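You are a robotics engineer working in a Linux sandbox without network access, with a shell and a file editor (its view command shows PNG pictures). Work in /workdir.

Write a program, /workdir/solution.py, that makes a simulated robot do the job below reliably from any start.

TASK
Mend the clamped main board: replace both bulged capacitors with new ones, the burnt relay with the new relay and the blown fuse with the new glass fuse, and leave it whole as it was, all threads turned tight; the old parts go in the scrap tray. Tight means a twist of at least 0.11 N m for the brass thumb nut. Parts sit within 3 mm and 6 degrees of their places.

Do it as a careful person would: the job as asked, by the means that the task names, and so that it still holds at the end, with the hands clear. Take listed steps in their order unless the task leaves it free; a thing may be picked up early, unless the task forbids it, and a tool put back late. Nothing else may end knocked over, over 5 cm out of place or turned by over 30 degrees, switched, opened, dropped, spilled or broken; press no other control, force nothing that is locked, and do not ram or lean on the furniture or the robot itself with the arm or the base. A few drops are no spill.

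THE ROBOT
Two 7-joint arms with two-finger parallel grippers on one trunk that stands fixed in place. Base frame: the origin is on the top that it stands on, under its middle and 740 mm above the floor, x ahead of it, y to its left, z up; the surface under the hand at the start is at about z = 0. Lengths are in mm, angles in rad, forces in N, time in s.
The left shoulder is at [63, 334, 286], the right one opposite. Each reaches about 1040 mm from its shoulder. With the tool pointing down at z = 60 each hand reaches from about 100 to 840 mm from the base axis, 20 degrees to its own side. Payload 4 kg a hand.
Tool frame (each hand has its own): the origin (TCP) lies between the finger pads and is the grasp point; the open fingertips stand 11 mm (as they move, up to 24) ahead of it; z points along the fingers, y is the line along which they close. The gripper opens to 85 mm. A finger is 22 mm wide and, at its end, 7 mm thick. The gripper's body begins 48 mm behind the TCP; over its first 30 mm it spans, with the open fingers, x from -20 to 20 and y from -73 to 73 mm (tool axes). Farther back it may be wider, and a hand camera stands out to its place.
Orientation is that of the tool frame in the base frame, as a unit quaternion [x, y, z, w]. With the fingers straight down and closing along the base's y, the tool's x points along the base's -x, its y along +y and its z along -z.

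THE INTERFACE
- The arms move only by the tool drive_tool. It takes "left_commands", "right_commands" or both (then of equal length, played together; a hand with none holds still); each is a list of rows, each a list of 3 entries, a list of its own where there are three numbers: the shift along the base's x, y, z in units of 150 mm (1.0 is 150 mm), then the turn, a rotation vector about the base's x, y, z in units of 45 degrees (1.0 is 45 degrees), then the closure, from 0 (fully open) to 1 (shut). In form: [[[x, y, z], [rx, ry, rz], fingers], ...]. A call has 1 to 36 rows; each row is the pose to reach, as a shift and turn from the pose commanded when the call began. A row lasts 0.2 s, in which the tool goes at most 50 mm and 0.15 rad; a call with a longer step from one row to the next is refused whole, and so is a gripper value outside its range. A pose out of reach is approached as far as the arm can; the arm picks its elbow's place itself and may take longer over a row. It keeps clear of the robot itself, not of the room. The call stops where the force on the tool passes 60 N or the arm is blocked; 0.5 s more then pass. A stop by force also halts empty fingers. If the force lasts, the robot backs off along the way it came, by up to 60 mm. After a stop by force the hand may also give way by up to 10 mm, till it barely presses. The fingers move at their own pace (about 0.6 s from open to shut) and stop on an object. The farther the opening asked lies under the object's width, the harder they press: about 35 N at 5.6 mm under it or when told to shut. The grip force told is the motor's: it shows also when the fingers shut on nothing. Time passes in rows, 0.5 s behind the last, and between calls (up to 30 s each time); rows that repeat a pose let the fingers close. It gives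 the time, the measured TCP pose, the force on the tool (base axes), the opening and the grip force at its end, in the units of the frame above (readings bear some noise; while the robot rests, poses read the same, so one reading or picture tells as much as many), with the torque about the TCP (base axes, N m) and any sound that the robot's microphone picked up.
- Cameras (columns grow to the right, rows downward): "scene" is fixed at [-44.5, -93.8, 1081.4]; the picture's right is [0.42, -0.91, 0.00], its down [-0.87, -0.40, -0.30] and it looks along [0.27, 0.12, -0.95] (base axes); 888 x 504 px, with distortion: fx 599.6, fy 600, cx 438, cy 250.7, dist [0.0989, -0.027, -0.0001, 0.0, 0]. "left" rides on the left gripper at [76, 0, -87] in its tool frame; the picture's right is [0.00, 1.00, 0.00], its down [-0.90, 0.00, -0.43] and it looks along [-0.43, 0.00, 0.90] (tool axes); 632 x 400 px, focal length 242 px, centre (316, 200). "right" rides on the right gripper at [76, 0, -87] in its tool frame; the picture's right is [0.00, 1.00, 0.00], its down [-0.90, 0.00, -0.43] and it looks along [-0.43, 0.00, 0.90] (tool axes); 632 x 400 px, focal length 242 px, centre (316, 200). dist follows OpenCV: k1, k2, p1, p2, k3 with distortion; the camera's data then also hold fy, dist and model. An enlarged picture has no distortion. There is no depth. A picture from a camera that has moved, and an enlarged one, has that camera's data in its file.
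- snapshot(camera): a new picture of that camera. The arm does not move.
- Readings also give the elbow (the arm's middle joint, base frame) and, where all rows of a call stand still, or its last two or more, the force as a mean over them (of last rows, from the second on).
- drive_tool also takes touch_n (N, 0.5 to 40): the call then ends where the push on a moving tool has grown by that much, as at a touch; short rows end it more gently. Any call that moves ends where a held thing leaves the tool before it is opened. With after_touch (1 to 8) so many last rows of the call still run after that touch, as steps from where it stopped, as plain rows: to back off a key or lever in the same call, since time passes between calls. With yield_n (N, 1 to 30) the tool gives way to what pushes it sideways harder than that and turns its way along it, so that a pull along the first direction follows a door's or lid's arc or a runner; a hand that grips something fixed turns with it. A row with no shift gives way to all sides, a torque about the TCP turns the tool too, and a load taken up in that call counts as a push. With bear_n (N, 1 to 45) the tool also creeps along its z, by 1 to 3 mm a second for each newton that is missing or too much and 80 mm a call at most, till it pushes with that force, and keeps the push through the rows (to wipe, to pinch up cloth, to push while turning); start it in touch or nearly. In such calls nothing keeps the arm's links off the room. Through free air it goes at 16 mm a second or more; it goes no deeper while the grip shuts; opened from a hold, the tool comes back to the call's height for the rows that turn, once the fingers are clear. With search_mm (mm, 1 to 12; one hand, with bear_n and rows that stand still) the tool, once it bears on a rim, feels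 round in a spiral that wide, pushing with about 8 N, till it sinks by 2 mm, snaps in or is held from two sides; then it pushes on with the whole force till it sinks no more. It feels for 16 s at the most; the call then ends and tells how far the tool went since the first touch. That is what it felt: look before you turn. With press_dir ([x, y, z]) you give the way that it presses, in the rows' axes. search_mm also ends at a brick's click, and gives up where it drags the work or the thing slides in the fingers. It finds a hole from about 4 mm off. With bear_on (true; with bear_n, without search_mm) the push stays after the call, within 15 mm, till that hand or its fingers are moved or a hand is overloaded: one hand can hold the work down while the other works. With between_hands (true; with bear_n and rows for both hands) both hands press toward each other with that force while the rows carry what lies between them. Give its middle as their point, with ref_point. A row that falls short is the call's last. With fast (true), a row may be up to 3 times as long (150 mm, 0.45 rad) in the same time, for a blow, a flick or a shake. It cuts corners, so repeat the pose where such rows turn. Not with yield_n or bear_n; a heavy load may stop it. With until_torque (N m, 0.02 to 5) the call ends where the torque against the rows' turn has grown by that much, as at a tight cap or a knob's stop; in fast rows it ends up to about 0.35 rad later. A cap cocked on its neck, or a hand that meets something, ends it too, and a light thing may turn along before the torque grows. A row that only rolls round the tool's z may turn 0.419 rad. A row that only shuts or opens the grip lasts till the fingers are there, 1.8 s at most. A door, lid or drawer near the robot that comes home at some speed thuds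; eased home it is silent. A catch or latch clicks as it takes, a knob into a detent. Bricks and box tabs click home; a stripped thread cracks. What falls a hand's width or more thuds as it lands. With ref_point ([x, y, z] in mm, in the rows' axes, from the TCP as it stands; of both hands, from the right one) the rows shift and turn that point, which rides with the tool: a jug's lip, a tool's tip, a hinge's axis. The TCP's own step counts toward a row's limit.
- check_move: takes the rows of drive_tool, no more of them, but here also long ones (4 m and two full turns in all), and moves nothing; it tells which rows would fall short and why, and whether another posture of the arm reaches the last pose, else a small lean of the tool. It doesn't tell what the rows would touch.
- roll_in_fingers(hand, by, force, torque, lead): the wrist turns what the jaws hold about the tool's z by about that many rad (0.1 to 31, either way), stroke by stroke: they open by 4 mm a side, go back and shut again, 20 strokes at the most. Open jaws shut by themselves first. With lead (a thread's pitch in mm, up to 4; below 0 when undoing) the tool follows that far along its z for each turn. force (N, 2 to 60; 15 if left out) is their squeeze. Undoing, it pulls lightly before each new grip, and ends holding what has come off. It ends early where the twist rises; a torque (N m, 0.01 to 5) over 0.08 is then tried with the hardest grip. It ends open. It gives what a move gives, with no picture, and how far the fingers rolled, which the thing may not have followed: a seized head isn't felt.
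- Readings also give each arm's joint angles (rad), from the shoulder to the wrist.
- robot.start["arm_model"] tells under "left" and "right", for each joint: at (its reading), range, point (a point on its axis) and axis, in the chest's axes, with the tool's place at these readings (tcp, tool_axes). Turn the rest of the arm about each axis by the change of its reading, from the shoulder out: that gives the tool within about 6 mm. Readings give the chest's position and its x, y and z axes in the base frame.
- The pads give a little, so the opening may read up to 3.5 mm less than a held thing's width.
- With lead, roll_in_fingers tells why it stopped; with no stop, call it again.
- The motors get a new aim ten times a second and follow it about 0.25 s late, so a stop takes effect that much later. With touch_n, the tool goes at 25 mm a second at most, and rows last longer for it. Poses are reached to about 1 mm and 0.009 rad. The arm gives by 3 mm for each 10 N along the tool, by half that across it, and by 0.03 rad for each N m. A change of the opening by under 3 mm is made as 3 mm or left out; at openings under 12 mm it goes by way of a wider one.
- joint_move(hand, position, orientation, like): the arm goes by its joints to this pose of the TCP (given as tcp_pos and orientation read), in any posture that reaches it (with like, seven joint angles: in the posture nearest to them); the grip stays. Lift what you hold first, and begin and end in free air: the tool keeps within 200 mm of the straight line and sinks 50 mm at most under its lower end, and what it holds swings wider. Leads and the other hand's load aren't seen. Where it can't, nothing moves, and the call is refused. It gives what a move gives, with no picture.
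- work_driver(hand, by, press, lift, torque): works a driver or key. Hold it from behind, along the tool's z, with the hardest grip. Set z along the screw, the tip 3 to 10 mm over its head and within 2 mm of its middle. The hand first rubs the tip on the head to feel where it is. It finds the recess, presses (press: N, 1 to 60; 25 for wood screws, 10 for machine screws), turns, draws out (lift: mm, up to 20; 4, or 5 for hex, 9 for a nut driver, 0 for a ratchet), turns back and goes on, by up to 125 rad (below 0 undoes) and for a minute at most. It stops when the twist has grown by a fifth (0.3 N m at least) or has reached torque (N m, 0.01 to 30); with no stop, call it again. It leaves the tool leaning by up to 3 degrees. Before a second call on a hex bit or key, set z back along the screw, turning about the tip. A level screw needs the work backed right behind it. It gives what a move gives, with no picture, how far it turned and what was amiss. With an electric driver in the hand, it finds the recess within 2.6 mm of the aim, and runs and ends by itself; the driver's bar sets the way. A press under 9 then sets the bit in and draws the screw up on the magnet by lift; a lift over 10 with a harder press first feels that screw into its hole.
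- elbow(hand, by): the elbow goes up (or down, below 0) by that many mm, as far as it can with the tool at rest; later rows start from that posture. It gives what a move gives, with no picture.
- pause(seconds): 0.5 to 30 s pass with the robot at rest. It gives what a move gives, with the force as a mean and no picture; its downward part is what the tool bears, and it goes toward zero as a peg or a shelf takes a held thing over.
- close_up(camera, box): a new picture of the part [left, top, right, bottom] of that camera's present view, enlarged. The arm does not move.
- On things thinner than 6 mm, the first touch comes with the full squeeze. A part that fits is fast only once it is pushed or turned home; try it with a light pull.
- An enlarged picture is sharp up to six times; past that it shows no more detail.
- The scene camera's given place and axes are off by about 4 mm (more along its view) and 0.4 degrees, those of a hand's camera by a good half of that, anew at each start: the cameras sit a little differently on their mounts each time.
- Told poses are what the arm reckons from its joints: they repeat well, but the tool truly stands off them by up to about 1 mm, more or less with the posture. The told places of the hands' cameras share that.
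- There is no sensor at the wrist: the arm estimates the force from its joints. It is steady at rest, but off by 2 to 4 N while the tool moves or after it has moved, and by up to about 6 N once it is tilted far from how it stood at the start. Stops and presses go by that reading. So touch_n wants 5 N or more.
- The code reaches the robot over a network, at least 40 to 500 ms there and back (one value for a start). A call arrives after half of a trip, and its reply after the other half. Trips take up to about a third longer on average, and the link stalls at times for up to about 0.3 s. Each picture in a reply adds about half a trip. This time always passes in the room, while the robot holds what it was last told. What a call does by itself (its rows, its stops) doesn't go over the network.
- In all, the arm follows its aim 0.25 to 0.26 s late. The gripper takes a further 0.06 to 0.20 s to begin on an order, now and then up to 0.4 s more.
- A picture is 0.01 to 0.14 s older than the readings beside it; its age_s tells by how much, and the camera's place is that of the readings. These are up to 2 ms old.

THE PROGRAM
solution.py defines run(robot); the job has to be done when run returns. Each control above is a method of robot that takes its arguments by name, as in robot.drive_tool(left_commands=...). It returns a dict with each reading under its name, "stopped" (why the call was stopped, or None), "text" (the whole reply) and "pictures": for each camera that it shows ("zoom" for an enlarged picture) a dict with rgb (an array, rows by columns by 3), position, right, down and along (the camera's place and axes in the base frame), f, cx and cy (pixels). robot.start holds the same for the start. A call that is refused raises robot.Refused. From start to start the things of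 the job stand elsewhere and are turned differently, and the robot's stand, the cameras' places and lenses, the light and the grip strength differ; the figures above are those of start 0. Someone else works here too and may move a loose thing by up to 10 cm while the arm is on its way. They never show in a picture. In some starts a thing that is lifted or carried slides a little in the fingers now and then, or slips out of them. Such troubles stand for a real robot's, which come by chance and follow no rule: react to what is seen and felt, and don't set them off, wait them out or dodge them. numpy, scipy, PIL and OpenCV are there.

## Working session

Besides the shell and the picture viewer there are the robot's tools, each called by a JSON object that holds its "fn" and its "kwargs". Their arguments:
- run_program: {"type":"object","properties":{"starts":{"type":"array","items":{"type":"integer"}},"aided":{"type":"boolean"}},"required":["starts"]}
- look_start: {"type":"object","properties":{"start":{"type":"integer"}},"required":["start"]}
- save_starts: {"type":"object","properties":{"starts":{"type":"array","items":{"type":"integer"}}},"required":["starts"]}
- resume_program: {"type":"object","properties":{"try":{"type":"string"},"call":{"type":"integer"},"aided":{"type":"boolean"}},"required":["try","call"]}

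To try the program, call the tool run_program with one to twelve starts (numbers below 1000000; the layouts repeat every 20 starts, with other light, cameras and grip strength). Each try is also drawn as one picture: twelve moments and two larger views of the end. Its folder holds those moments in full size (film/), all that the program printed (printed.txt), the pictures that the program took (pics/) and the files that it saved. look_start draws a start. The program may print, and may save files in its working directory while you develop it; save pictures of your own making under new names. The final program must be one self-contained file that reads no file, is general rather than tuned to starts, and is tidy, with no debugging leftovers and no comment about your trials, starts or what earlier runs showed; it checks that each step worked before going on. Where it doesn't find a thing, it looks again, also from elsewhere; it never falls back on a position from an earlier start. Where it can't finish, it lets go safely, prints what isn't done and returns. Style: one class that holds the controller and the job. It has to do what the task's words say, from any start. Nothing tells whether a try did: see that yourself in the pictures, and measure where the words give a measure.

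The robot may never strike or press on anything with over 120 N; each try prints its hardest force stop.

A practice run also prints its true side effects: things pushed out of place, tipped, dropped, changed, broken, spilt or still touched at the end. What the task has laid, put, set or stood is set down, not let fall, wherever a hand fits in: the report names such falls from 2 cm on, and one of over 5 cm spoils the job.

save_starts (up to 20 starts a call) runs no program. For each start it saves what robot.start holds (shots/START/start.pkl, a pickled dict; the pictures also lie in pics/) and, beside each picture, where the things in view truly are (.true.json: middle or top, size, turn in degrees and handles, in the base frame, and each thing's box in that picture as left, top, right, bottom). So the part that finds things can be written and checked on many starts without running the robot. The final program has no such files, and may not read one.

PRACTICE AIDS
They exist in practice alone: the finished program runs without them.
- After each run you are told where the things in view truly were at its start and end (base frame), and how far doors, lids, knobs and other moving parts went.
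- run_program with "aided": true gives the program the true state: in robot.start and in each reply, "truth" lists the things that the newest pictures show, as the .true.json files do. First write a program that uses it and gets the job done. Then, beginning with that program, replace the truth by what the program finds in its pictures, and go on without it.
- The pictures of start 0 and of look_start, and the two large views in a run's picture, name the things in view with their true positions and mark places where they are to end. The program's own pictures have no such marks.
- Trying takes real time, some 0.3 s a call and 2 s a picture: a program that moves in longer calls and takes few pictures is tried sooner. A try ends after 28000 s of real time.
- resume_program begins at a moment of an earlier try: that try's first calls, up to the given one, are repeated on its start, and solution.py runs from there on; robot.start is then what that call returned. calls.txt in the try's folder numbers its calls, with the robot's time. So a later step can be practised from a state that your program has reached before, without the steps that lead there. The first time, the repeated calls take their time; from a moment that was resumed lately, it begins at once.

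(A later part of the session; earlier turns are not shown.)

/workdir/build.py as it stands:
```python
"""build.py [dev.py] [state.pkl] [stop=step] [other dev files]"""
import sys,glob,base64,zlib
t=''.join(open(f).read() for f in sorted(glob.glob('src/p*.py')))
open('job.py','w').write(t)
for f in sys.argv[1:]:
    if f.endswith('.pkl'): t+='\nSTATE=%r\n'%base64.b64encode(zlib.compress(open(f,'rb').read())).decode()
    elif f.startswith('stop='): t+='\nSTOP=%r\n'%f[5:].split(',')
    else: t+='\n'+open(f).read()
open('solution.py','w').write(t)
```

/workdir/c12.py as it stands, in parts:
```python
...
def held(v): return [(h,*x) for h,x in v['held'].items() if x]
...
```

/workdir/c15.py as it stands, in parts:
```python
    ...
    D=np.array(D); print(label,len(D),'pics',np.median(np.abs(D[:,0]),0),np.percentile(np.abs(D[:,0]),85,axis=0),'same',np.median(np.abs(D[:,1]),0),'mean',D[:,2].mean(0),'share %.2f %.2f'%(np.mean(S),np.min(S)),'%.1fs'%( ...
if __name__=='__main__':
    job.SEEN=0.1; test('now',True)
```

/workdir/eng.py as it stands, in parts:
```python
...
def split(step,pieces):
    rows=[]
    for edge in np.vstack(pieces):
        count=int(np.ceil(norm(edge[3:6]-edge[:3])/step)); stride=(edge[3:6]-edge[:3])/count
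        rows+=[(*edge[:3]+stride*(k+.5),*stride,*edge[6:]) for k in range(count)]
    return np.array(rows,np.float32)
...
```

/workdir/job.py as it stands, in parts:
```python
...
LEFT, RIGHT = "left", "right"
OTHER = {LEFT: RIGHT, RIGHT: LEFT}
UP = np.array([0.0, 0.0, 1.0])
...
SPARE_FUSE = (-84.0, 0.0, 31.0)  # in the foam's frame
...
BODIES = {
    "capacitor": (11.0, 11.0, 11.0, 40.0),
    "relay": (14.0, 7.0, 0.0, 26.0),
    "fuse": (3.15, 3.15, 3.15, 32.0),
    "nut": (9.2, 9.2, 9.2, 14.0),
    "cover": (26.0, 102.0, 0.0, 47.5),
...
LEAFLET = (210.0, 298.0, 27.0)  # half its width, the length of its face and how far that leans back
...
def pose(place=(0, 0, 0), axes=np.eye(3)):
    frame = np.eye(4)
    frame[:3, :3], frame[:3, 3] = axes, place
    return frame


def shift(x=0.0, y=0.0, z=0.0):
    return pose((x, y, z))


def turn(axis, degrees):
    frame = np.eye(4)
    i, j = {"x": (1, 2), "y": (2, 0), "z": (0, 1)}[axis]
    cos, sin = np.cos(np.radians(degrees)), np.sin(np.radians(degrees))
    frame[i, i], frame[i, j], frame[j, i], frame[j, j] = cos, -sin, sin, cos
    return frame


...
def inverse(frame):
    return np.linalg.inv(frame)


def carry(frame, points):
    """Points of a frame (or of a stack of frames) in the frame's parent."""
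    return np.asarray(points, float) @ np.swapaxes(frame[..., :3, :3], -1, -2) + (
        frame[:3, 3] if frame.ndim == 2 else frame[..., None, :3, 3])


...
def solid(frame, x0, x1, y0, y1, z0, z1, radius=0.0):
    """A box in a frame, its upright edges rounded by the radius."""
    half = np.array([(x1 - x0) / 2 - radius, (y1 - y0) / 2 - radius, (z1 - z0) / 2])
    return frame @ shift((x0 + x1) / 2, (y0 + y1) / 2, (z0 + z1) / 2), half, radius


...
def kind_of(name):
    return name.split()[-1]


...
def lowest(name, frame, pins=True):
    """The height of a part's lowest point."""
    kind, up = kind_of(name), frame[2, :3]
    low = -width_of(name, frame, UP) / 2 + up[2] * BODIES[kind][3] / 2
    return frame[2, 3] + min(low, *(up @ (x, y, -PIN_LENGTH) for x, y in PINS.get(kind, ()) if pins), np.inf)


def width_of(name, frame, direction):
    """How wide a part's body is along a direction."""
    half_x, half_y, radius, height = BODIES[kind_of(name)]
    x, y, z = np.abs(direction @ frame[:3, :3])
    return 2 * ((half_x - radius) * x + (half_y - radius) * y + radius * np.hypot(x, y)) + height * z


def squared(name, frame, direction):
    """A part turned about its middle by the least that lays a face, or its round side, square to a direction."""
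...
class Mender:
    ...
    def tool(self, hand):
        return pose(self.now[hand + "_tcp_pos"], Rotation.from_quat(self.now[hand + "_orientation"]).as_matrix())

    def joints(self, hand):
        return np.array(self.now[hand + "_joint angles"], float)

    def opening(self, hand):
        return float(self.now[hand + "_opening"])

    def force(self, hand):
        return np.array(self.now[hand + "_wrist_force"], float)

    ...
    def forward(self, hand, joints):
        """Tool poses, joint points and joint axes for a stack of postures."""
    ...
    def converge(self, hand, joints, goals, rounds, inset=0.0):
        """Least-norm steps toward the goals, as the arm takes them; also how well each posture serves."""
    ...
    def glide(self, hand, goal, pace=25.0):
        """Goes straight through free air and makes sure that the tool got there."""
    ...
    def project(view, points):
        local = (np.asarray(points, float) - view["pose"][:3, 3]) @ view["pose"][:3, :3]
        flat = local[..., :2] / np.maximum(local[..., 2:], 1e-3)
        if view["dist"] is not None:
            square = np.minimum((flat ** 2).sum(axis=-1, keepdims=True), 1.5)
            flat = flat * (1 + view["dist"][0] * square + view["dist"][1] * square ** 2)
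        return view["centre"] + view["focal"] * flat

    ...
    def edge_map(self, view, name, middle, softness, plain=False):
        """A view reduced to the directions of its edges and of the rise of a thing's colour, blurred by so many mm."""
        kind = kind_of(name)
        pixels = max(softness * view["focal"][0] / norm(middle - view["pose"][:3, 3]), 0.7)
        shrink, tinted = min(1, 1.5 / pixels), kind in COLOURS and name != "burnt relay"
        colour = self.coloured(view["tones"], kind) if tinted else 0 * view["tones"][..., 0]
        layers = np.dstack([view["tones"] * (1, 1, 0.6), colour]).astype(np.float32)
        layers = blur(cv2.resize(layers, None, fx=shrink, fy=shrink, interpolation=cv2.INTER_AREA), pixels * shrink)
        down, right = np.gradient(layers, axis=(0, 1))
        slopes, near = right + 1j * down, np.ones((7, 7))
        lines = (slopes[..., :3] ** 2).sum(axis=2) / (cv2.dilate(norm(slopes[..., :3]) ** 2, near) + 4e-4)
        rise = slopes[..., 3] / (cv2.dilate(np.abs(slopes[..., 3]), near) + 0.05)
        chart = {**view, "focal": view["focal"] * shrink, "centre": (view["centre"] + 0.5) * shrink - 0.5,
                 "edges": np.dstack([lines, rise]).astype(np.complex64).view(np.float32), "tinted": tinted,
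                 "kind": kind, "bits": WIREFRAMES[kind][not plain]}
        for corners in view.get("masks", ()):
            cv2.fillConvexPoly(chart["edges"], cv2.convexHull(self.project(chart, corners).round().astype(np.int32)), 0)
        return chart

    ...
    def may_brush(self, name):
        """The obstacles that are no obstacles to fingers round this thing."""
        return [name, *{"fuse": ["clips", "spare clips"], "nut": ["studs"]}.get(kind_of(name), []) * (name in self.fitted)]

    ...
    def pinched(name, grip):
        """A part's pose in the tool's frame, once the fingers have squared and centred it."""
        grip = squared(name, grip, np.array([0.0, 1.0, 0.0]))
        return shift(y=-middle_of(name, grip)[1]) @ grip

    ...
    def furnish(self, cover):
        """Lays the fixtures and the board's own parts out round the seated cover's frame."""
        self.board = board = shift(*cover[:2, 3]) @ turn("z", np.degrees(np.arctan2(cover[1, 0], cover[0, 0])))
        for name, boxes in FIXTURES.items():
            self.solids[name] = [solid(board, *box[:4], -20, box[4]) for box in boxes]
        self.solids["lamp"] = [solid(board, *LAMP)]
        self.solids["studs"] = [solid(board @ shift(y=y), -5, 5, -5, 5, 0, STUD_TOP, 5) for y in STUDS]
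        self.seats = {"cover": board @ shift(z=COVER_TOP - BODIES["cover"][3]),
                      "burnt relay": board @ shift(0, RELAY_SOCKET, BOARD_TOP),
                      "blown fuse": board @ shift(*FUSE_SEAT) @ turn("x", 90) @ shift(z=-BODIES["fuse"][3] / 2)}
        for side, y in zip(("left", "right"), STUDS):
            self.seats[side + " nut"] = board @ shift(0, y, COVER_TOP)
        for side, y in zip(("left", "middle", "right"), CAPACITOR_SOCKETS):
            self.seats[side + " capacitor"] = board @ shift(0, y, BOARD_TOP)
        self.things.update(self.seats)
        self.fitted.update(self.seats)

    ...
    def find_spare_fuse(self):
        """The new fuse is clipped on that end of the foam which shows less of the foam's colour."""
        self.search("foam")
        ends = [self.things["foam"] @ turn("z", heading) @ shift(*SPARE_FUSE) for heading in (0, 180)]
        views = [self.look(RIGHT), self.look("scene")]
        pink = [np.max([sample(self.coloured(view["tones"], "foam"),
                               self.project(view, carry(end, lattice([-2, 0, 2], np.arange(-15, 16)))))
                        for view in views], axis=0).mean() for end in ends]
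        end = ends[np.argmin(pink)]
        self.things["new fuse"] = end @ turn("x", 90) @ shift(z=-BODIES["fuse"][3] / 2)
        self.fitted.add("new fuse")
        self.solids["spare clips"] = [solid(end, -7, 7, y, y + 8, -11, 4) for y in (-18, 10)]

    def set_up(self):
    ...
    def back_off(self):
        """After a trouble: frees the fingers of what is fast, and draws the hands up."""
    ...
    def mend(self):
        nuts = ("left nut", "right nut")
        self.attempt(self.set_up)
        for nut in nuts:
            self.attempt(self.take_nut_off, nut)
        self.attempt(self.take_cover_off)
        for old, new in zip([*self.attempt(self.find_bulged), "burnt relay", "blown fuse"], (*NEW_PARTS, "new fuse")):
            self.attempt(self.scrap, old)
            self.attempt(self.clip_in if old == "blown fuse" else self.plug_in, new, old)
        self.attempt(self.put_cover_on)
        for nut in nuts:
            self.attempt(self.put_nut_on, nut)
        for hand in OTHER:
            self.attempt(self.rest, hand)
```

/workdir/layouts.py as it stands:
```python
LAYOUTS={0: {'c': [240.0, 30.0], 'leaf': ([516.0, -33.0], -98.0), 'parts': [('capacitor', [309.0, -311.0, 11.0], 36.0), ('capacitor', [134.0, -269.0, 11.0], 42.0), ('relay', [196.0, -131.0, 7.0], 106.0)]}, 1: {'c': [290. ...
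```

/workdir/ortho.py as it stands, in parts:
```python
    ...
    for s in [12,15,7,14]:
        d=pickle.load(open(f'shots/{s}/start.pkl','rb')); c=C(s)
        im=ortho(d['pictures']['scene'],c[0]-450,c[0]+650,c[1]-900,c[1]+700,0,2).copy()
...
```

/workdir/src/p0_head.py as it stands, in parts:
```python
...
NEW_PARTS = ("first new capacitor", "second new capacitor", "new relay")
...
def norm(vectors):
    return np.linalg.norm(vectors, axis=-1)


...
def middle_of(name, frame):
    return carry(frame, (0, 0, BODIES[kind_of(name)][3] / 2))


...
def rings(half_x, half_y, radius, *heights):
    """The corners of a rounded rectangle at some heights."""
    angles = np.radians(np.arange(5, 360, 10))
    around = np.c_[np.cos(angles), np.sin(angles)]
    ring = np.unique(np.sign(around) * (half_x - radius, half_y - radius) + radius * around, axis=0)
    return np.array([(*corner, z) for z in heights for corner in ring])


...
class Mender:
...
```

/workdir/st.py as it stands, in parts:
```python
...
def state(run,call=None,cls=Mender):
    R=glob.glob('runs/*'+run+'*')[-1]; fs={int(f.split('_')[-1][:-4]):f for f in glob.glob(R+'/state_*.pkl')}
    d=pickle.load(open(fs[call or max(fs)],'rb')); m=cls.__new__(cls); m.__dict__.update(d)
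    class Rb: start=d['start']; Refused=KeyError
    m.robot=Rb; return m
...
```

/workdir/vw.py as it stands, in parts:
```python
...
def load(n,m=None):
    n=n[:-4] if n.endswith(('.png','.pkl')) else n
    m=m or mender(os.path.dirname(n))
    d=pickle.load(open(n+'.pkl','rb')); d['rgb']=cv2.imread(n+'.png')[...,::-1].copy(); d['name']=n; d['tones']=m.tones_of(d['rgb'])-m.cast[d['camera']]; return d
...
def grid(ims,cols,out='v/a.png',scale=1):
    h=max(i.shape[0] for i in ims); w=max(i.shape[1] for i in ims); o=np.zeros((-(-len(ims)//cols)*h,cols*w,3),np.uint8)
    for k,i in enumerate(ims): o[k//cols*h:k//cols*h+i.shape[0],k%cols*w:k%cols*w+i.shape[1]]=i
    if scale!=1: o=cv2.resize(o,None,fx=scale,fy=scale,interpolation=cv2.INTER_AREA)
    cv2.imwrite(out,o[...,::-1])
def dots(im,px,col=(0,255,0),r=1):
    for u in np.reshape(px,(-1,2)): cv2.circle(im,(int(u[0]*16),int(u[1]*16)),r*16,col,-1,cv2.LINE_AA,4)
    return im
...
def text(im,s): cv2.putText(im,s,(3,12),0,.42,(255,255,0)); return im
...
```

```bash
cd /workdir && export OMP_NUM_THREADS=1 && python3 build.py && cat > g1.py <<'EOF'
from st import *
from layouts import LAYOUTS
for s in range(300,312):
    R=glob.glob(f'runs/016_start{s}')[0]; calls=sorted(int(f.split('_')[-1][:-4]) for f in glob.glob(R+'/state_*.pkl'))
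    for c in calls:
        m=state(f'016_start{s}',c or None) if c else None
        if m and all(n in m.things for n in NEW_PARTS): break
    L=LAYOUTS[s%20]; o=[]
    for n in NEW_PARTS:
        F=m.things[n]; mid=middle_of(n,F); t=min(L['parts'],key=lambda p:norm(np.array(p[1])-mid))
        a=np.degrees(np.arctan2(F[1,2],F[0,2])); roll=np.degrees(np.arctan2(F[2,1],F[2,0]))
        o.append(f"{(mid-m.board[:3,3])[:2].round()} d{norm(mid-t[1]):.0f} top {a:.0f} yaw {t[2]:.0f} roll {roll:.0f}")
    print(s,c,' | '.join(o), 'foam',(m.things['foam'][:3,3]-m.board[:3,3]).round())
EOF
python3 g1.py
```

```text
300 60 [-108. -301.] d2 top -138 yaw 42 roll -92 | [  67. -343.] d2 top -144 yaw 36 roll -90 | [ -43. -164.] d3 top -66 yaw 106 roll -90 foam [  38. -260.   -0.]
301 62 [ 181. -208.] d2 top -24 yaw 155 roll -90 | [-134. -161.] d3 top -152 yaw 28 roll -90 | [  88. -194.] d3 top 62 yaw -126 roll -90 foam [  37. -260.    0.]
302 69 [-100. -243.] d3 top -55 yaw 125 roll -90 | [ 131. -300.] d3 top 2 yaw -88 roll -105 | [ -91. -138.] d3 top 109 yaw -79 roll -90 foam [  36. -260.    0.]
303 60 [-130. -147.] d4 top 51 yaw -129 roll -90 | [-117.  -86.] d3 top 146 yaw -33 roll -90 | [  51. -338.] d3 top 83 yaw -105 roll -90 foam [  38. -260.    0.]
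304 65 [ -88. -288.] d3 top 87 yaw -93 roll -90 | [ -33. -330.] d3 top 63 yaw -117 roll -91 | [ 208. -297.] d4 top 58 yaw -130 roll -90 foam [  38. -260.    0.]
305 63 [  71. -213.] d2 top 163 yaw -17 roll -90 | [ 181. -313.] d3 top -88 yaw -177 roll 137 | [124.  21.] d243 top 165 yaw -17 roll 70 foam [  39. -260.   -0.]
306 63 [   3. -184.] d2 top -69 yaw 111 roll -90 | [ 196. -168.] d3 top 91 yaw -89 roll -90 | [  52. -183.] d4 top -178 yaw -6 roll -90 foam [  38. -260.    0.]
307 59 [ -96. -333.] d3 top 154 yaw -27 roll -90 | [-126. -185.] d3 top -96 yaw 85 roll -90 | [-86. -68.] d4 top -54 yaw 118 roll -90 foam [  37. -260.   -0.]
308 61 [  86. -208.] d2 top 36 yaw -144 roll -90 | [ -86. -108.] d4 top -104 yaw 76 roll -90 | [177. -97.] d3 top 72 yaw -116 roll -90 foam [  36. -259.    0.]
309 91 [ 198. -295.] d3 top -53 yaw 127 roll -91 | [ -68. -165.] d3 top 152 yaw -28 roll -90 | [-108.   -6.] d4 top 109 yaw -80 roll -90 foam [  38. -260.    0.]
310 65 [  73. -317.] d3 top 75 yaw -105 roll -90 | [-117. -132.] d4 top -99 yaw 81 roll -90 | [172. -98.] d4 top 5 yaw 176 roll -90 foam [  37. -260.    0.]
311 59 [ -48. -316.] d4 top -57 yaw 123 roll -90 | [-105. -324.] d2 top 91 yaw -88 roll -90 | [-134.  -68.] d5 top -44 yaw 128 roll -90 foam [  39. -259.    0.]
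```

```bash
cd /workdir && export OMP_NUM_THREADS=1 && cat > fake.py <<'EOF'
"""offline kinematic stand-in for checking the planner: fake.py layouts [seed] [-v]"""
import pickle,json,sys,time,numpy as np,traceback
from job import *
from layouts import LAYOUTS
np.set_printoptions(precision=1,suppress=True,linewidth=200)
class Fake:
    class Refused(Exception): pass
    def __init__(f,s):
        f.start=pickle.load(open(f'shots/{s}/start.pkl','rb')); f.q={h:np.array(f.start[h+'_joint angles']) for h in OTHER}; f.op={h:85. for h in OTHER}; f.t=0; f.want=0; f.n=0
    def reply(f):
        r={'stopped':None,'text':'heard: snap twist','t':f.t}; f.n+=1
        for h in OTHER:
            T=f.m.forward(h,f.q[h][None])[0][0]
            r.update({h+'_tcp_pos':T[:3,3].tolist(),h+'_orientation':Rotation.from_matrix(T[:3,:3]).as_quat().tolist(),h+'_joint angles':f.q[h].tolist(),h+'_opening':f.op[h],h+'_wrist_force':[0,0,0]})
        return r
    def roll_in_fingers(f,**k): return f.reply()
    def joint_move(f,hand,position,orientation,like):
        f.t+=0.8+np.abs(f.q[hand]-like).max()/.35; f.q[hand]=np.array(like); return f.reply()
    def drive_tool(f,left_commands=None,right_commands=None,**kw):
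        h=LEFT if left_commands else RIGHT; rows=left_commands or right_commands
        T=f.m.forward(h,f.q[h][None])[0][0]
        for d,r,c in rows:
            G=pose(T[:3,3]+np.array(d)*150,Rotation.from_rotvec(np.array(r)*np.pi/4).as_matrix()@T[:3,:3])
            q,e=f.m.converge(h,f.q[h][None],G[None],4); f.q[h]=q[0]
            if e[0]<0.03: f.m.say('!!ease',h)
        w=85*(1-c); f.op[h]=w if w>0 else (f.op[h] if f.m.held[h] else f.want); f.t+=.2*len(rows)+.7
        return f.reply()
def lying(nm,c,top,roll=-90):
    h=BODIES[kind_of(nm)][3]
    return shift(*c)@turn('z',top)@turn('y',90)@turn('z',roll)@shift(z=-h/2+3)
class Sim(Mender):
    verbose=False; out=[]
    def say(s,*a):
        s.out.append(' '.join(map(str,a)))
        if s.verbose: print('    ',*a,flush=True)
    def close_on(s,hand,name,frame):
        s.robot.want=width_of(name,s.pinched(name,inverse(s.tool(hand))@frame),np.array([0,1.,0]))-1.5; super().close_on(hand,name,frame)
        s.say(hand[0].upper()+'g%.0f'%np.degrees(np.arccos(-s.held[hand][1][2,2])))
    def glance(s,hand,name): return True
    def measure_hold(s,hand): pass
    def search(s,name): s.astray.discard(name)
    def sight_in_hand(s,looker,frame,name): return frame
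    def find_holes(s,hand,kind,seat): return seat
    def tray_spots(s): return [(0,carry(s.things['tray'],(x,y,4))) for x in (-42,-21,0,21,42) for y in (-27,0,27)]
    def comes_away(s): return True
    def press_home(s,hand,tool,*a,**k): s.glide(hand,tool); return True
    def put(s,hand,places):
        n=s.held[hand][0]; super().put(hand,places)
        if 'new' in n:
            F=s.things[n]; mid=middle_of(n,F)
            if abs(F[2,2])<.7:
                F=squared(n,F,UP); s.things[n]=shift(z=-lowest(n,F,False))@F
            s.say('put',(mid-s.board[:3,3])[:2].round())
    def setup(s,n,rng,moved=False):
        L=LAYOUTS[n]; s.furnish(shift(*L['c'])); B=s.board; half,length,lean=LEAFLET
        foot=shift(*L['leaf'][0])@turn('z',L['leaf'][1]+90)@shift(x=-96.5)
        s.solids["leaflet"] = [solid(foot @ turn("y", lean), -5, 8, -half - 3, half + 3, 0, length + 3),solid(foot, 0, 193, -half - 3, half + 3, 0, 4),solid(foot, 60, 193, -half - 3, half + 3, 0, 110)]
        s.things['tray']=B@shift(130,250); s.things['foam']=B@shift(38,-260); end=s.things['foam']@shift(*SPARE_FUSE)
        s.things["new fuse"] = end @ turn("x", 90) @ shift(z=-16); s.fitted.add('new fuse'); s.solids["spare clips"] = [solid(end, -7, 7, y, y + 8, -11, 4) for y in (-18, 10)]
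        names=iter(NEW_PARTS)
        for k,c,yaw in sorted(L['parts']):
            nm=next(names); s.things[nm]=lying(nm,c,yaw+(188 if k=='relay' else 180))
def make(n,seed=0,cls=Sim):
    f=Fake(n); m=cls(f); f.m=m; m.out=[]; m.now.update(f.reply()); m.random=np.random.default_rng(seed); m.setup(n,m.random); return m
def step(m,fn,*a,tries=2):
    t0=time.time(); t=m.robot.t; m.out=[]; ok=False
    for k in range(tries):
        try: fn(*a); ok=True; break
        except RuntimeError as e:
            m.say('FAIL(%s)'%e)
            if m.verbose: traceback.print_exc(limit=-3)
            m.back_off()
    if not ok: m.held={LEFT:None,RIGHT:None}
    return f"{'' if ok else 'XXX '}{' '.join(m.out)} {m.robot.t-t:.0f}/{time.time()-t0:.0f}"
def opened(n,seed=0):
    import os
    m=make(n,seed); fn=f'v/open{n}.pkl'
    if os.path.exists(fn): m.things,m.fitted,m.robot.q=pickle.load(open(fn,'rb')); m.now.update(m.robot.reply()); m.aim={h:m.tool(h) for h in OTHER}
    else:
        for nut in ('left nut','right nut'): step(m,m.take_nut_off,nut)
        step(m,m.take_cover_off); pickle.dump((m.things,m.fitted,m.robot.q),open(fn,'wb'))
    return m
def trial(n,seed=0,full=False):
    m=opened(n,seed); olds=[s+' capacitor' for s in np.random.default_rng(seed+n).permutation(['left','middle','right'])[:2]]
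    for old,new in zip([*olds,'burnt relay','blown fuse'],(*NEW_PARTS,'new fuse')):
        if full: print(n,'scrap',old[:5],step(m,m.scrap,old),flush=True)
        else: m.things.pop(old); m.fitted.discard(old)
        if new=='new fuse' and not full: break
        print(n,new[:6],(middle_of(new,m.things[new])-m.board[:3,3])[:2].round(),old[:5],step(m,m.clip_in if old=='blown fuse' else m.plug_in,new,old).replace('capacitor','cap'),flush=True)
if __name__=='__main__':
    Sim.verbose='-v' in sys.argv
    for n in eval(sys.argv[1]): trial(n,int(sys.argv[2]) if len(sys.argv)>2 else 0,'-f' in sys.argv)
EOF
(timeout 550 python3 fake.py 'range(0,20,2)' > o1.txt 2>&1 & timeout 550 python3 fake.py 'range(1,20,2)' > o2.txt 2>&1; wait); sort -n -s o1.txt o2.txt | cut -c1-220
```

```text
/workdir/fake.py:38: RuntimeWarning: invalid value encountered in arccos
  s.say(hand[0].upper()+'g%.0f'%np.degrees(np.arccos(-s.held[hand][1][2,2])))
0 first  [-108. -301.] right Rg120 Lg0 69/8
0 second [  67. -343.] left  Rg90 Lg0 48/2
0 new re [ -43. -164.] burnt XXX FAIL(no hand can get at the new relay) FAIL(no hand can get at the new relay) 0/0
/workdir/fake.py:38: RuntimeWarning: invalid value encountered in arccos
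  s.say(hand[0].upper()+'g%.0f'%np.degrees(np.arccos(-s.held[hand][1][2,2])))
1 first  [-135. -161.] left  Rg90 Lg0 74/15
1 second [ 182. -208.] middl Rg90 Lgnan 81/11
1 new re [  88. -193.] burnt Rg90 Lg0 70/10
2 first  [-100. -242.] right Lg90 Rg0 59/5
2 second [ 128. -297.] left  Rg90 Lg0 52/2
2 new re [ -91. -138.] burnt XXX FAIL(no hand can get at the new relay) FAIL(no hand can get at the new relay) 0/0
3 first  [-130. -148.] right Rg90 Lg0 50/2
3 second [-117.  -86.] middl Rg105 FAIL(the hands find no place to pass the second new cap) put [-100. -180.] Rg105 Lg0 71/4
3 new re [  52. -338.] burnt Lg90 Rg0 43/5
4 first  [ -87. -288.] left  Lg90 Rgnan 58/10
4 second [ -33. -329.] middl XXX Rg70 put [ -10. -360.] Rg70 put [ -10. -360.] Rg70 put [ -10. -360.] Rg70 FAIL(no hand gets the second new cap by its top) put [ -10. -360.] Rg70 put [ -10. -360.] Rg70 put [ -10. -360.] 
4 new re [ 208. -296.] burnt Rg105 Lg0 56/3
5 first  [  70. -213.] middl XXX FAIL(no hand can get at the first new cap) FAIL(no hand can get at the first new cap) 2/0
5 second [ 183. -310.] right Rg90 Lg0 59/2
5 new re [-130.    9.] burnt Rg90 Lg0 54/3
6 first  [   3. -184.] left  Rg70 put [-130. -180.] Rg90 Lgnan 72/4
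6 second [ 196. -168.] middl Rg90 Lg0 82/11
6 new re [  52. -183.] burnt Rg90 put [-130. -150.] Rg90 Lg0 91/17
7 first  [-126. -185.] left  Rg90 Lg0 61/10
7 second [ -97. -333.] right Rg120 Lg0 59/11
7 new re [-86. -67.] burnt Rg90 Lgnan 53/4
8 first  [ -86. -108.] middl XXX FAIL(no hand can get at the first new cap) FAIL(no hand can get at the first new cap) 2/0
8 second [  85. -208.] right XXX Rg70 put [ -10. -360.] Rg70 put [ -10. -360.] Rg70 put [ -10. -360.] Rg70 FAIL(no hand gets the second new cap by its top) put [ -10. -360.] Rg70 put [ -10. -360.] Rg70 put [ -10. -360.] 
8 new re [177. -97.] burnt XXX FAIL(no hand can get at the new relay) FAIL(no hand can get at the new relay) 1/0
9 first  [ -69. -165.] right Lg90 Rg0 60/10
9 second [ 198. -294.] left  Rg90 FAIL(the hands find no place to pass the second new cap) put [ 230. -330.] Rg90 Lg0 69/7
9 new re [-108.   -6.] burnt XXX FAIL(no hand can get at the new relay) FAIL(no hand can get at the new relay) 0/0
10 first  [-116. -132.] right Rg105 Lg0 62/10
10 second [  73. -317.] middl Rg90 Lg0 51/3
10 new re [172. -98.] burnt XXX FAIL(no hand can get at the new relay) FAIL(no hand can get at the new relay) 0/0
11 first  [-104. -325.] middl Lg90 Rgnan 50/6
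11 second [ -48. -316.] left  Rg70 put [ -40. -360.] Rg70 put [ -10. -480.] Rg70 put [  20. -510.] Lg90 Rgnan FAIL(no hand gets the second new cap by its top) 118/10
11 new re [-135.  -68.] burnt XXX FAIL(no hand can get at the new relay) FAIL(no hand can get at the new relay) 0/0
12 first  [-128. -148.] middl Rg120 FAIL(the hands find no place to pass the first new cap) put [  20. -390.] Rg120 Lg0 81/18
12 second [ -80. -225.] right Rg90 Lg0 61/4
12 new re [ -94. -316.] burnt XXX Lg105 FAIL(the hands find no place to pass the new relay) put [ -10. -360.] Lg105 FAIL(the hands find no place to pass the new relay) 37/14
13 first  [  52. -223.] right Rg90 Lg0 54/8
13 second [ 202. -277.] middl Rg90 Lg0 64/5
13 new re [ -47. -154.] burnt XXX FAIL(no hand can get at the new relay) FAIL(no hand can get at the new relay) 0/0
14 first  [-106. -274.] right Rg70 put [-130. -180.] Rg90 Lgnan 86/10
14 second [176. -88.] left  Rg90 Lgnan 53/2
14 new re [  35. -199.] burnt Rg90 put [ 230. -360.] Rg90 FAIL(the hands find no place to pass the new relay) put [ 230. -360.] Rg90 Lg0 89/5
15 first  [-133.   -9.] left  XXX Rg90 Lg0 FAIL(the left hand has no free way) FAIL(the left hand has no free way) 50/2
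15 second [ 128. -334.] right Rg90 Lg0 58/2
15 new re [ -37. -323.] burnt Lg90 Rgnan 61/3
16 first  [-140. -155.] middl Rg90 put [-100. -180.] Lg90 Rgnan 93/7
16 second [  51. -165.] left  Rg105 Lg0 48/2
16 new re [ 207. -301.] burnt Rg70 put [ 230. -330.] Rg90 Lg0 70/3
17 first  [-132.  -43.] left  Rg90 Lg0 47/3
17 second [ 185. -154.] right Rg90 Lg0 65/9
17 new re [   8. -303.] burnt Rg90 put [ -10. -360.] Rg105 Lg0 85/10
18 first  [ -79. -128.] left  XXX FAIL(no hand can get at the first new cap) FAIL(no hand can get at the first new cap) 2/0
18 second [   5. -201.] right Rg90 put [  50. -510.] Lg90 Rg0 104/11
18 new re [-118.  -56.] burnt Rg90 Lg0 61/7
19 first  [-132.  -25.] left  Rg90 Lg0 51/2
19 second [ -84. -191.] middl Rg90 Lg0 67/7
19 new re [ -39. -347.] burnt Lg90 Rg0 52/4
```

```bash
cd /workdir && export OMP_NUM_THREADS=1 && cat > g2.py <<'EOF'
from vw import *
import sys
ims=[]
for s,pat in [(309,'examine'),(311,'examine'),(302,'examine'),(308,'examine'),(310,'examine'),(300,'examine')]:
    R=glob.glob(f'runs/016_start{s}')[0]
    print(s,[os.path.basename(x)[:14] for x in sorted(glob.glob(R+'/v*set_up.png'))])
EOF
python3 g2.py; ls runs/016_start309 | head -20; ls runs/016_start309/pics | head -50 | tr '\n' ' '
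```

```text
309 ['v001_find_boar', 'v002_find_boar', 'v003_find_boar', 'v004_find_boar', 'v005_find_boar', 'v006_find_boar', 'v007_find_boar', 'v008_find_boar', 'v009_find_boar', 'v010_find_boar', 'v011_find_boar', 'v012_find_boar', 'v013_find_boar', 'v014_find_boar', 'v015_find_boar', 'v016_find_boar', 'v017_find_boar', 'v018_find_boar', 'v019_find_boar', 'v020_study_cov', 'v021_study_cov', 'v022_study_cov', 'v023_study_cov', 'v024_study_cov', 'v025_study_cov', 'v026_study_cov', 'v027_study_cov', 'v028_study_cov', 'v029_study_cov', 'v030_study_cov', 'v031_study_cov', 'v032_search_se', 'v033_search_se', 'v034_search_se', 'v035_examine_s', 'v036_search_se', 'v037_search_se', 'v038_search_se', 'v039_search_se', 'v040_examine_s', 'v041_find_spar', 'v042_find_spar', 'v043_search_se', 'v044_search_se', 'v045_search_se', 'v046_examine_s', 'v047_examine_s', 'v048_search_se', 'v049_search_se', 'v050_search_se', 'v051_examine_s', 'v052_examine_s', 'v053_search_se', 'v054_search_se', 'v055_search_se', 'v056_examine_s', 'v057_examine_s', 'v058_examine_s']
311 ['v001_find_boar', 'v002_study_cov', 'v003_study_cov', 'v004_study_cov', 'v005_study_cov', 'v006_study_cov', 'v007_study_cov', 'v008_study_cov', 'v009_study_cov', 'v010_study_cov', 'v011_study_cov', 'v012_study_cov', 'v013_study_cov', 'v014_search_se', 'v015_search_se', 'v016_search_se', 'v017_examine_s', 'v018_search_se', 'v019_search_se', 'v020_search_se', 'v021_examine_s', 'v022_find_spar', 'v023_find_spar', 'v024_search_se', 'v025_search_se', 'v026_search_se', 'v027_examine_s', 'v028_examine_s', 'v029_search_se', 'v030_search_se', 'v031_search_se', 'v032_examine_s', 'v033_examine_s', 'v034_search_se', 'v035_search_se', 'v036_search_se', 'v037_examine_s', 'v038_examine_s', 'v039_examine_s']
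302 ['v001_find_boar', 'v002_study_cov', 'v003_study_cov', 'v004_study_cov', 'v005_study_cov', 'v006_study_cov', 'v007_study_cov', 'v008_study_cov', 'v009_study_cov', 'v010_study_cov', 'v011_study_cov', 'v012_study_cov', 'v013_study_cov', 'v014_search_se', 'v015_search_se', 'v016_search_se', 'v017_examine_s', 'v018_search_se', 'v019_search_se', 'v020_search_se', 'v021_examine_s', 'v022_find_spar', 'v023_find_spar', 'v024_search_se', 'v025_search_se', 'v026_search_se', 'v027_examine_s', 'v028_examine_s', 'v029_search_se', 'v030_search_se', 'v031_search_se', 'v032_search_se', 'v033_examine_s', 'v034_examine_s', 'v035_search_se', 'v036_search_se', 'v037_search_se', 'v038_examine_s', 'v039_examine_s', 'v040_examine_s', 'v041_examine_s', 'v042_examine_s', 'v043_examine_s']
308 ['v001_find_boar', 'v002_study_cov', 'v003_study_cov', 'v004_study_cov', 'v005_study_cov', 'v006_study_cov', 'v007_study_cov', 'v008_study_cov', 'v009_study_cov', 'v010_study_cov', 'v011_study_cov', 'v012_study_cov', 'v013_study_cov', 'v014_search_se', 'v015_search_se', 'v016_search_se', 'v017_examine_s', 'v018_search_se', 'v019_search_se', 'v020_search_se', 'v021_examine_s', 'v022_find_spar', 'v023_find_spar', 'v024_search_se', 'v025_search_se', 'v026_search_se', 'v027_examine_s', 'v028_examine_s', 'v029_search_se', 'v030_search_se', 'v031_search_se', 'v032_examine_s', 'v033_examine_s', 'v034_search_se', 'v035_search_se', 'v036_search_se', 'v037_examine_s', 'v038_examine_s', 'v039_examine_s']
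310 ['v001_find_boar', 'v002_study_cov', 'v003_study_cov', 'v004_study_cov', 'v005_study_cov', 'v006_study_cov', 'v007_study_cov', 'v008_study_cov', 'v009_study_cov', 'v010_study_cov', 'v011_study_cov', 'v012_study_cov', 'v013_study_cov', 'v014_search_se', 'v015_search_se', 'v016_search_se', 'v017_examine_s', 'v018_search_se', 'v019_search_se', 'v020_search_se', 'v021_search_se', 'v022_examine_s', 'v023_find_spar', 'v024_find_spar', 'v025_search_se', 'v026_search_se', 'v027_search_se', 'v028_examine_s', 'v029_examine_s', 'v030_search_se', 'v031_search_se', 'v032_search_se', 'v033_examine_s', 'v034_examine_s', 'v035_search_se', 'v036_search_se', 'v037_search_se', 'v038_examine_s', 'v039_examine_s', 'v040_examine_s']
300 ['v001_find_boar', 'v002_study_cov', 'v003_study_cov', 'v004_study_cov', 'v005_study_cov', 'v006_study_cov', 'v007_study_cov', 'v008_study_cov', 'v009_study_cov', 'v010_study_cov', 'v011_study_cov', 'v012_study_cov', 'v013_study_cov', 'v014_search_se', 'v015_search_se', 'v016_search_se', 'v017_examine_s', 'v018_search_se', 'v019_search_se', 'v020_search_se', 'v021_examine_s', 'v022_find_spar', 'v023_find_spar', 'v024_search_se', 'v025_search_se', 'v026_search_se', 'v027_examine_s', 'v028_examine_s', 'v029_search_se', 'v030_search_se', 'v031_search_se', 'v032_examine_s', 'v033_examine_s', 'v034_search_se', 'v035_search_se', 'v036_search_se', 'v037_examine_s', 'v038_examine_s', 'v039_examine_s']
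calls.txt
film
film.png
log.txt
pics
printed.txt
solution.py
state_0.pkl
state_144.pkl
state_195.pkl
state_216.pkl
state_220.pkl
state_242.pkl
state_375.pkl
state_400.pkl
state_420.pkl
state_447.pkl
state_91.pkl
v001_find_board_set_up.pkl
v001_find_board_set_up.png
000_left.json 000_left.png 000_right.json 000_right.png 000_scene.json 000_scene.png 001_zoom.json 001_zoom.png 002_zoom.json 002_zoom.png 003_zoom.json 003_zoom.png 004_zoom.json 004_zoom.png 008_right.json 008_right.png 009_scene.json 009_scene.png 010_left.json 010_left.png 011_zoom.json 011_zoom.png 012_zoom.json 012_zoom.png 013_zoom.json 013_zoom.png 014_zoom.json 014_zoom.png 015_zoom.json 015_zoom.png 019_right.json 019_right.png 020_scene.json 020_scene.png 021_left.json 021_left.png 022_zoom.json 022_zoom.png 023_zoom.json 023_zoom.png 024_zoom.json 024_zoom.png 025_zoom.json 025_zoom.png 030_zoom.json 030_zoom.png 031_left.json 031_left.png 033_zoom.json 033_zoom.png 
```

```bash
cd /workdir && export OMP_NUM_THREADS=1 && cat > g2.py <<'EOF'
from vw import *
ims=[]
for s in (309,311,302,308,310,300):
    R=glob.glob(f'runs/016_start{s}')[0]
    for x in sorted(glob.glob(R+'/v*examine_set_up.png'))[-2:]:
        ims.append(text(cv2.resize(cv2.imread(x)[...,::-1],(380,240)).copy(),str(s)))
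grid(ims,4)
EOF
python3 g2.py
```

```text
(no output)
```

View /workdir/v/a.png

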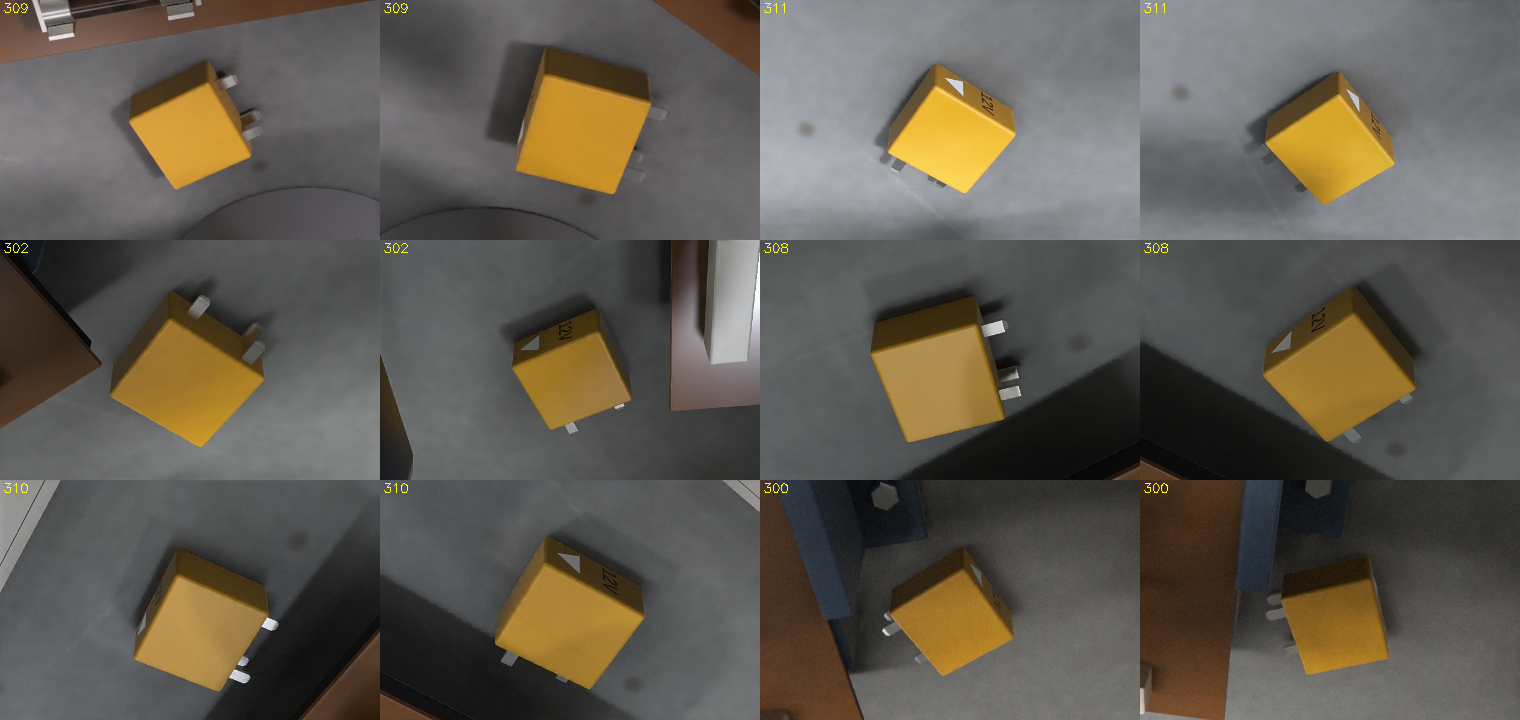

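```bash
cd /workdir && export OMP_NUM_THREADS=1 && cat > g3.py <<'EOF'
from vw import *
c=[]
for x in glob.glob('runs/016_start3*/v*.pkl'):
    d=pickle.load(open(x,'rb'))
    if d['camera']=='scene' or d['focal'][0]>300: continue
    u=Mender.project(d,[(30,0,70),(0,0,0),(83,0,108)]); e=d['pose'][:3,3]
    if (u>40).all() and (u<(590,360)).all(): c.append((norm(e-(30,0,70)),x,e))
c.sort(key=lambda a:a[0]); print(len(c))
ims=[]; used=[]
for r,x,e in c:
    if any(norm(e-u)<70 for u in used): continue
    used.append(e); v=load(x); im=np.clip(v['rgb']*1.4,0,255).astype(np.uint8).copy()
    P=np.array([(x_,y,z) for x_ in (-120,83) for y in (-26,26) for z in (0,108)]); U=Mender.project(v,P)
    for i in range(8):
        for j in range(i):
            if (P[i]!=P[j]).sum()==1: cv2.line(im,tuple(U[i].astype(int)),tuple(U[j].astype(int)),(0,255,0),1)
    dots(im,Mender.project(v,rings(50,50,50,0,106)),(255,0,0)); ims.append(text(im,x[9:20]+str(e.round())))
    if len(ims)==4: break
grid(ims,2)
EOF
python3 g3.py
```

```text
102
```

View /workdir/v/a.png

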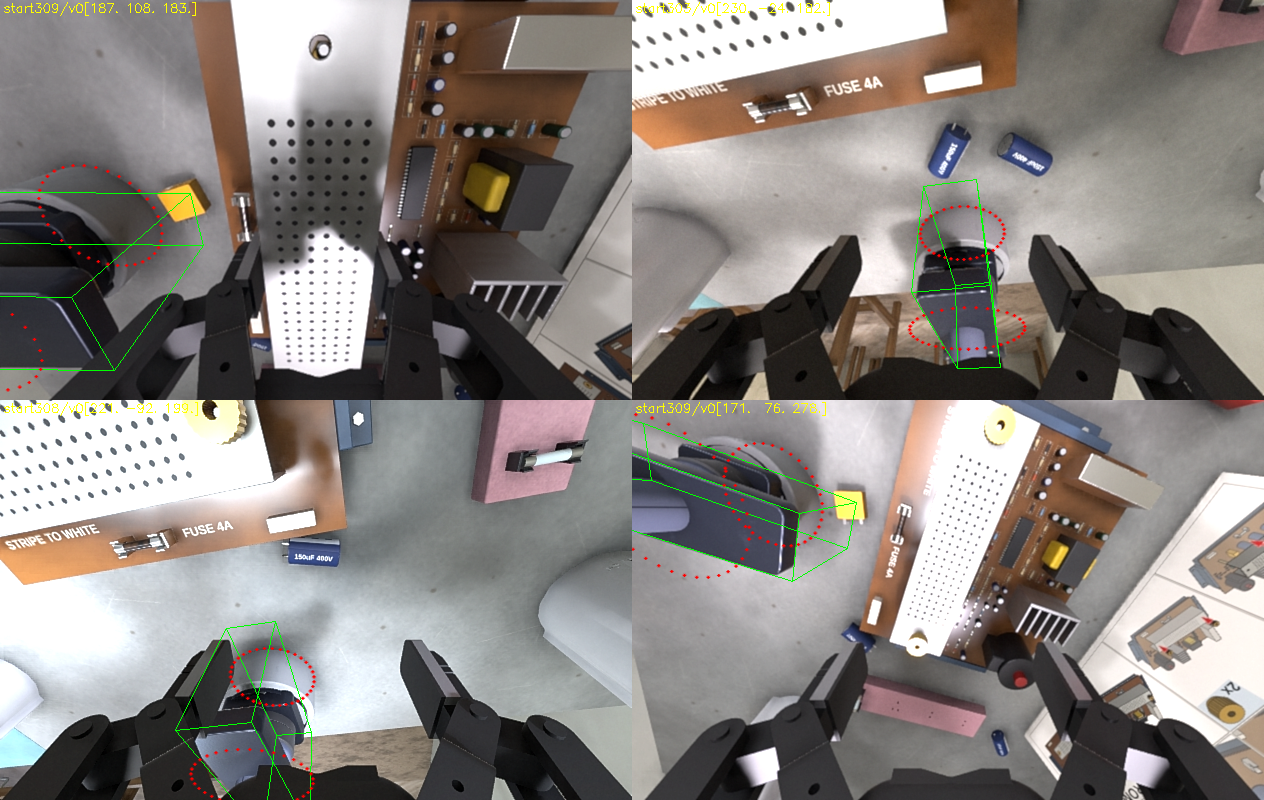

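```bash
cd /workdir && for f in runs/01[3-7]*/log.txt; do grep -H "slipped" $f | sed 's/runs.//; s/.log.txt//; s/RuntimeError//; s/TROUBLE//' | cut -c1-190; done; for s in 300 301 302 303 304 305 306 307 308 309 310 311; do echo -n "$s: "; grep -c STEP runs/016_start$s/log.txt | tr '\n' ' '; grep STEP runs/016_start$s/log.txt | tail -1; done
```

```text
014_start205:[191 t=442 r=653]  ('the cover slipped out of the right hand') take_cover_off/glide/drive/play/check_hold
014_start217:[404 t=855 r=1321]  ('the first new capacitor slipped out of the right hand') plug_in/fetch/hand_over/meet/travel/<genexpr>/swing/check_hold
014_start217:[430 t=911 r=1407]  ('the first new capacitor slipped out of the right hand') plug_in/fetch/pick_up/take/glide/drive/play/check_hold
016_start300:[214 t=487 r=725]  ('the first new capacitor slipped out of the right hand') plug_in/fetch/pick_up/take/glide/drive/play/check_hold
016_start307:[153 t=440 r=664]  ('the right nut slipped out of the right hand') take_nut_off/put_aside/put/approach/travel/<genexpr>/swing/check_hold
300: 11 [679 t=1222 r=2024] STEP plug_in new relay burnt relay
301: 18 [773 t=1812 r=2723] STEP rest right
302: 7 [209 t=506 r=776] STEP plug_in first new capacitor left capacitor
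303: 9 [279 t=640 r=977] STEP plug_in second new capacitor right capacitor
304: 7 [213 t=486 r=731] STEP plug_in first new capacitor left capacitor
305: 7 [204 t=469 r=711] STEP plug_in first new capacitor left capacitor
306: 11 [478 t=920 r=1515] STEP plug_in new relay burnt relay
307: 18 [764 t=1890 r=2849] STEP rest right
308: 7 [200 t=448 r=682] STEP plug_in first new capacitor left capacitor
309: 9 [420 t=737 r=1232] STEP plug_in second new capacitor right capacitor
310: 9 [436 t=824 r=1368] STEP plug_in second new capacitor right capacitor
311: 7 [200 t=481 r=724] STEP plug_in first new capacitor left capacitor
```

```bash
cd /workdir && export OMP_NUM_THREADS=1 && cat > g3.py <<'EOF'
from vw import *
ims=[]
for s in (301,307,300,306):
    R=glob.glob(f'runs/016_start{s}')[0]
    for pat in ('measure_hold_burnt_relay','tray_spots_blown','measure_hold_blown','measure_hold_new_fuse'):
        X=sorted(glob.glob(R+f'/v*{pat}*.png'))
        if X: ims.append(text(cv2.resize(cv2.imread(X[-1 if 'tray' not in pat else 0])[...,::-1],(380,240)).copy(),str(s)+pat))
grid(ims[:12],4)
EOF
python3 g3.py
```

```text
(no output)
```

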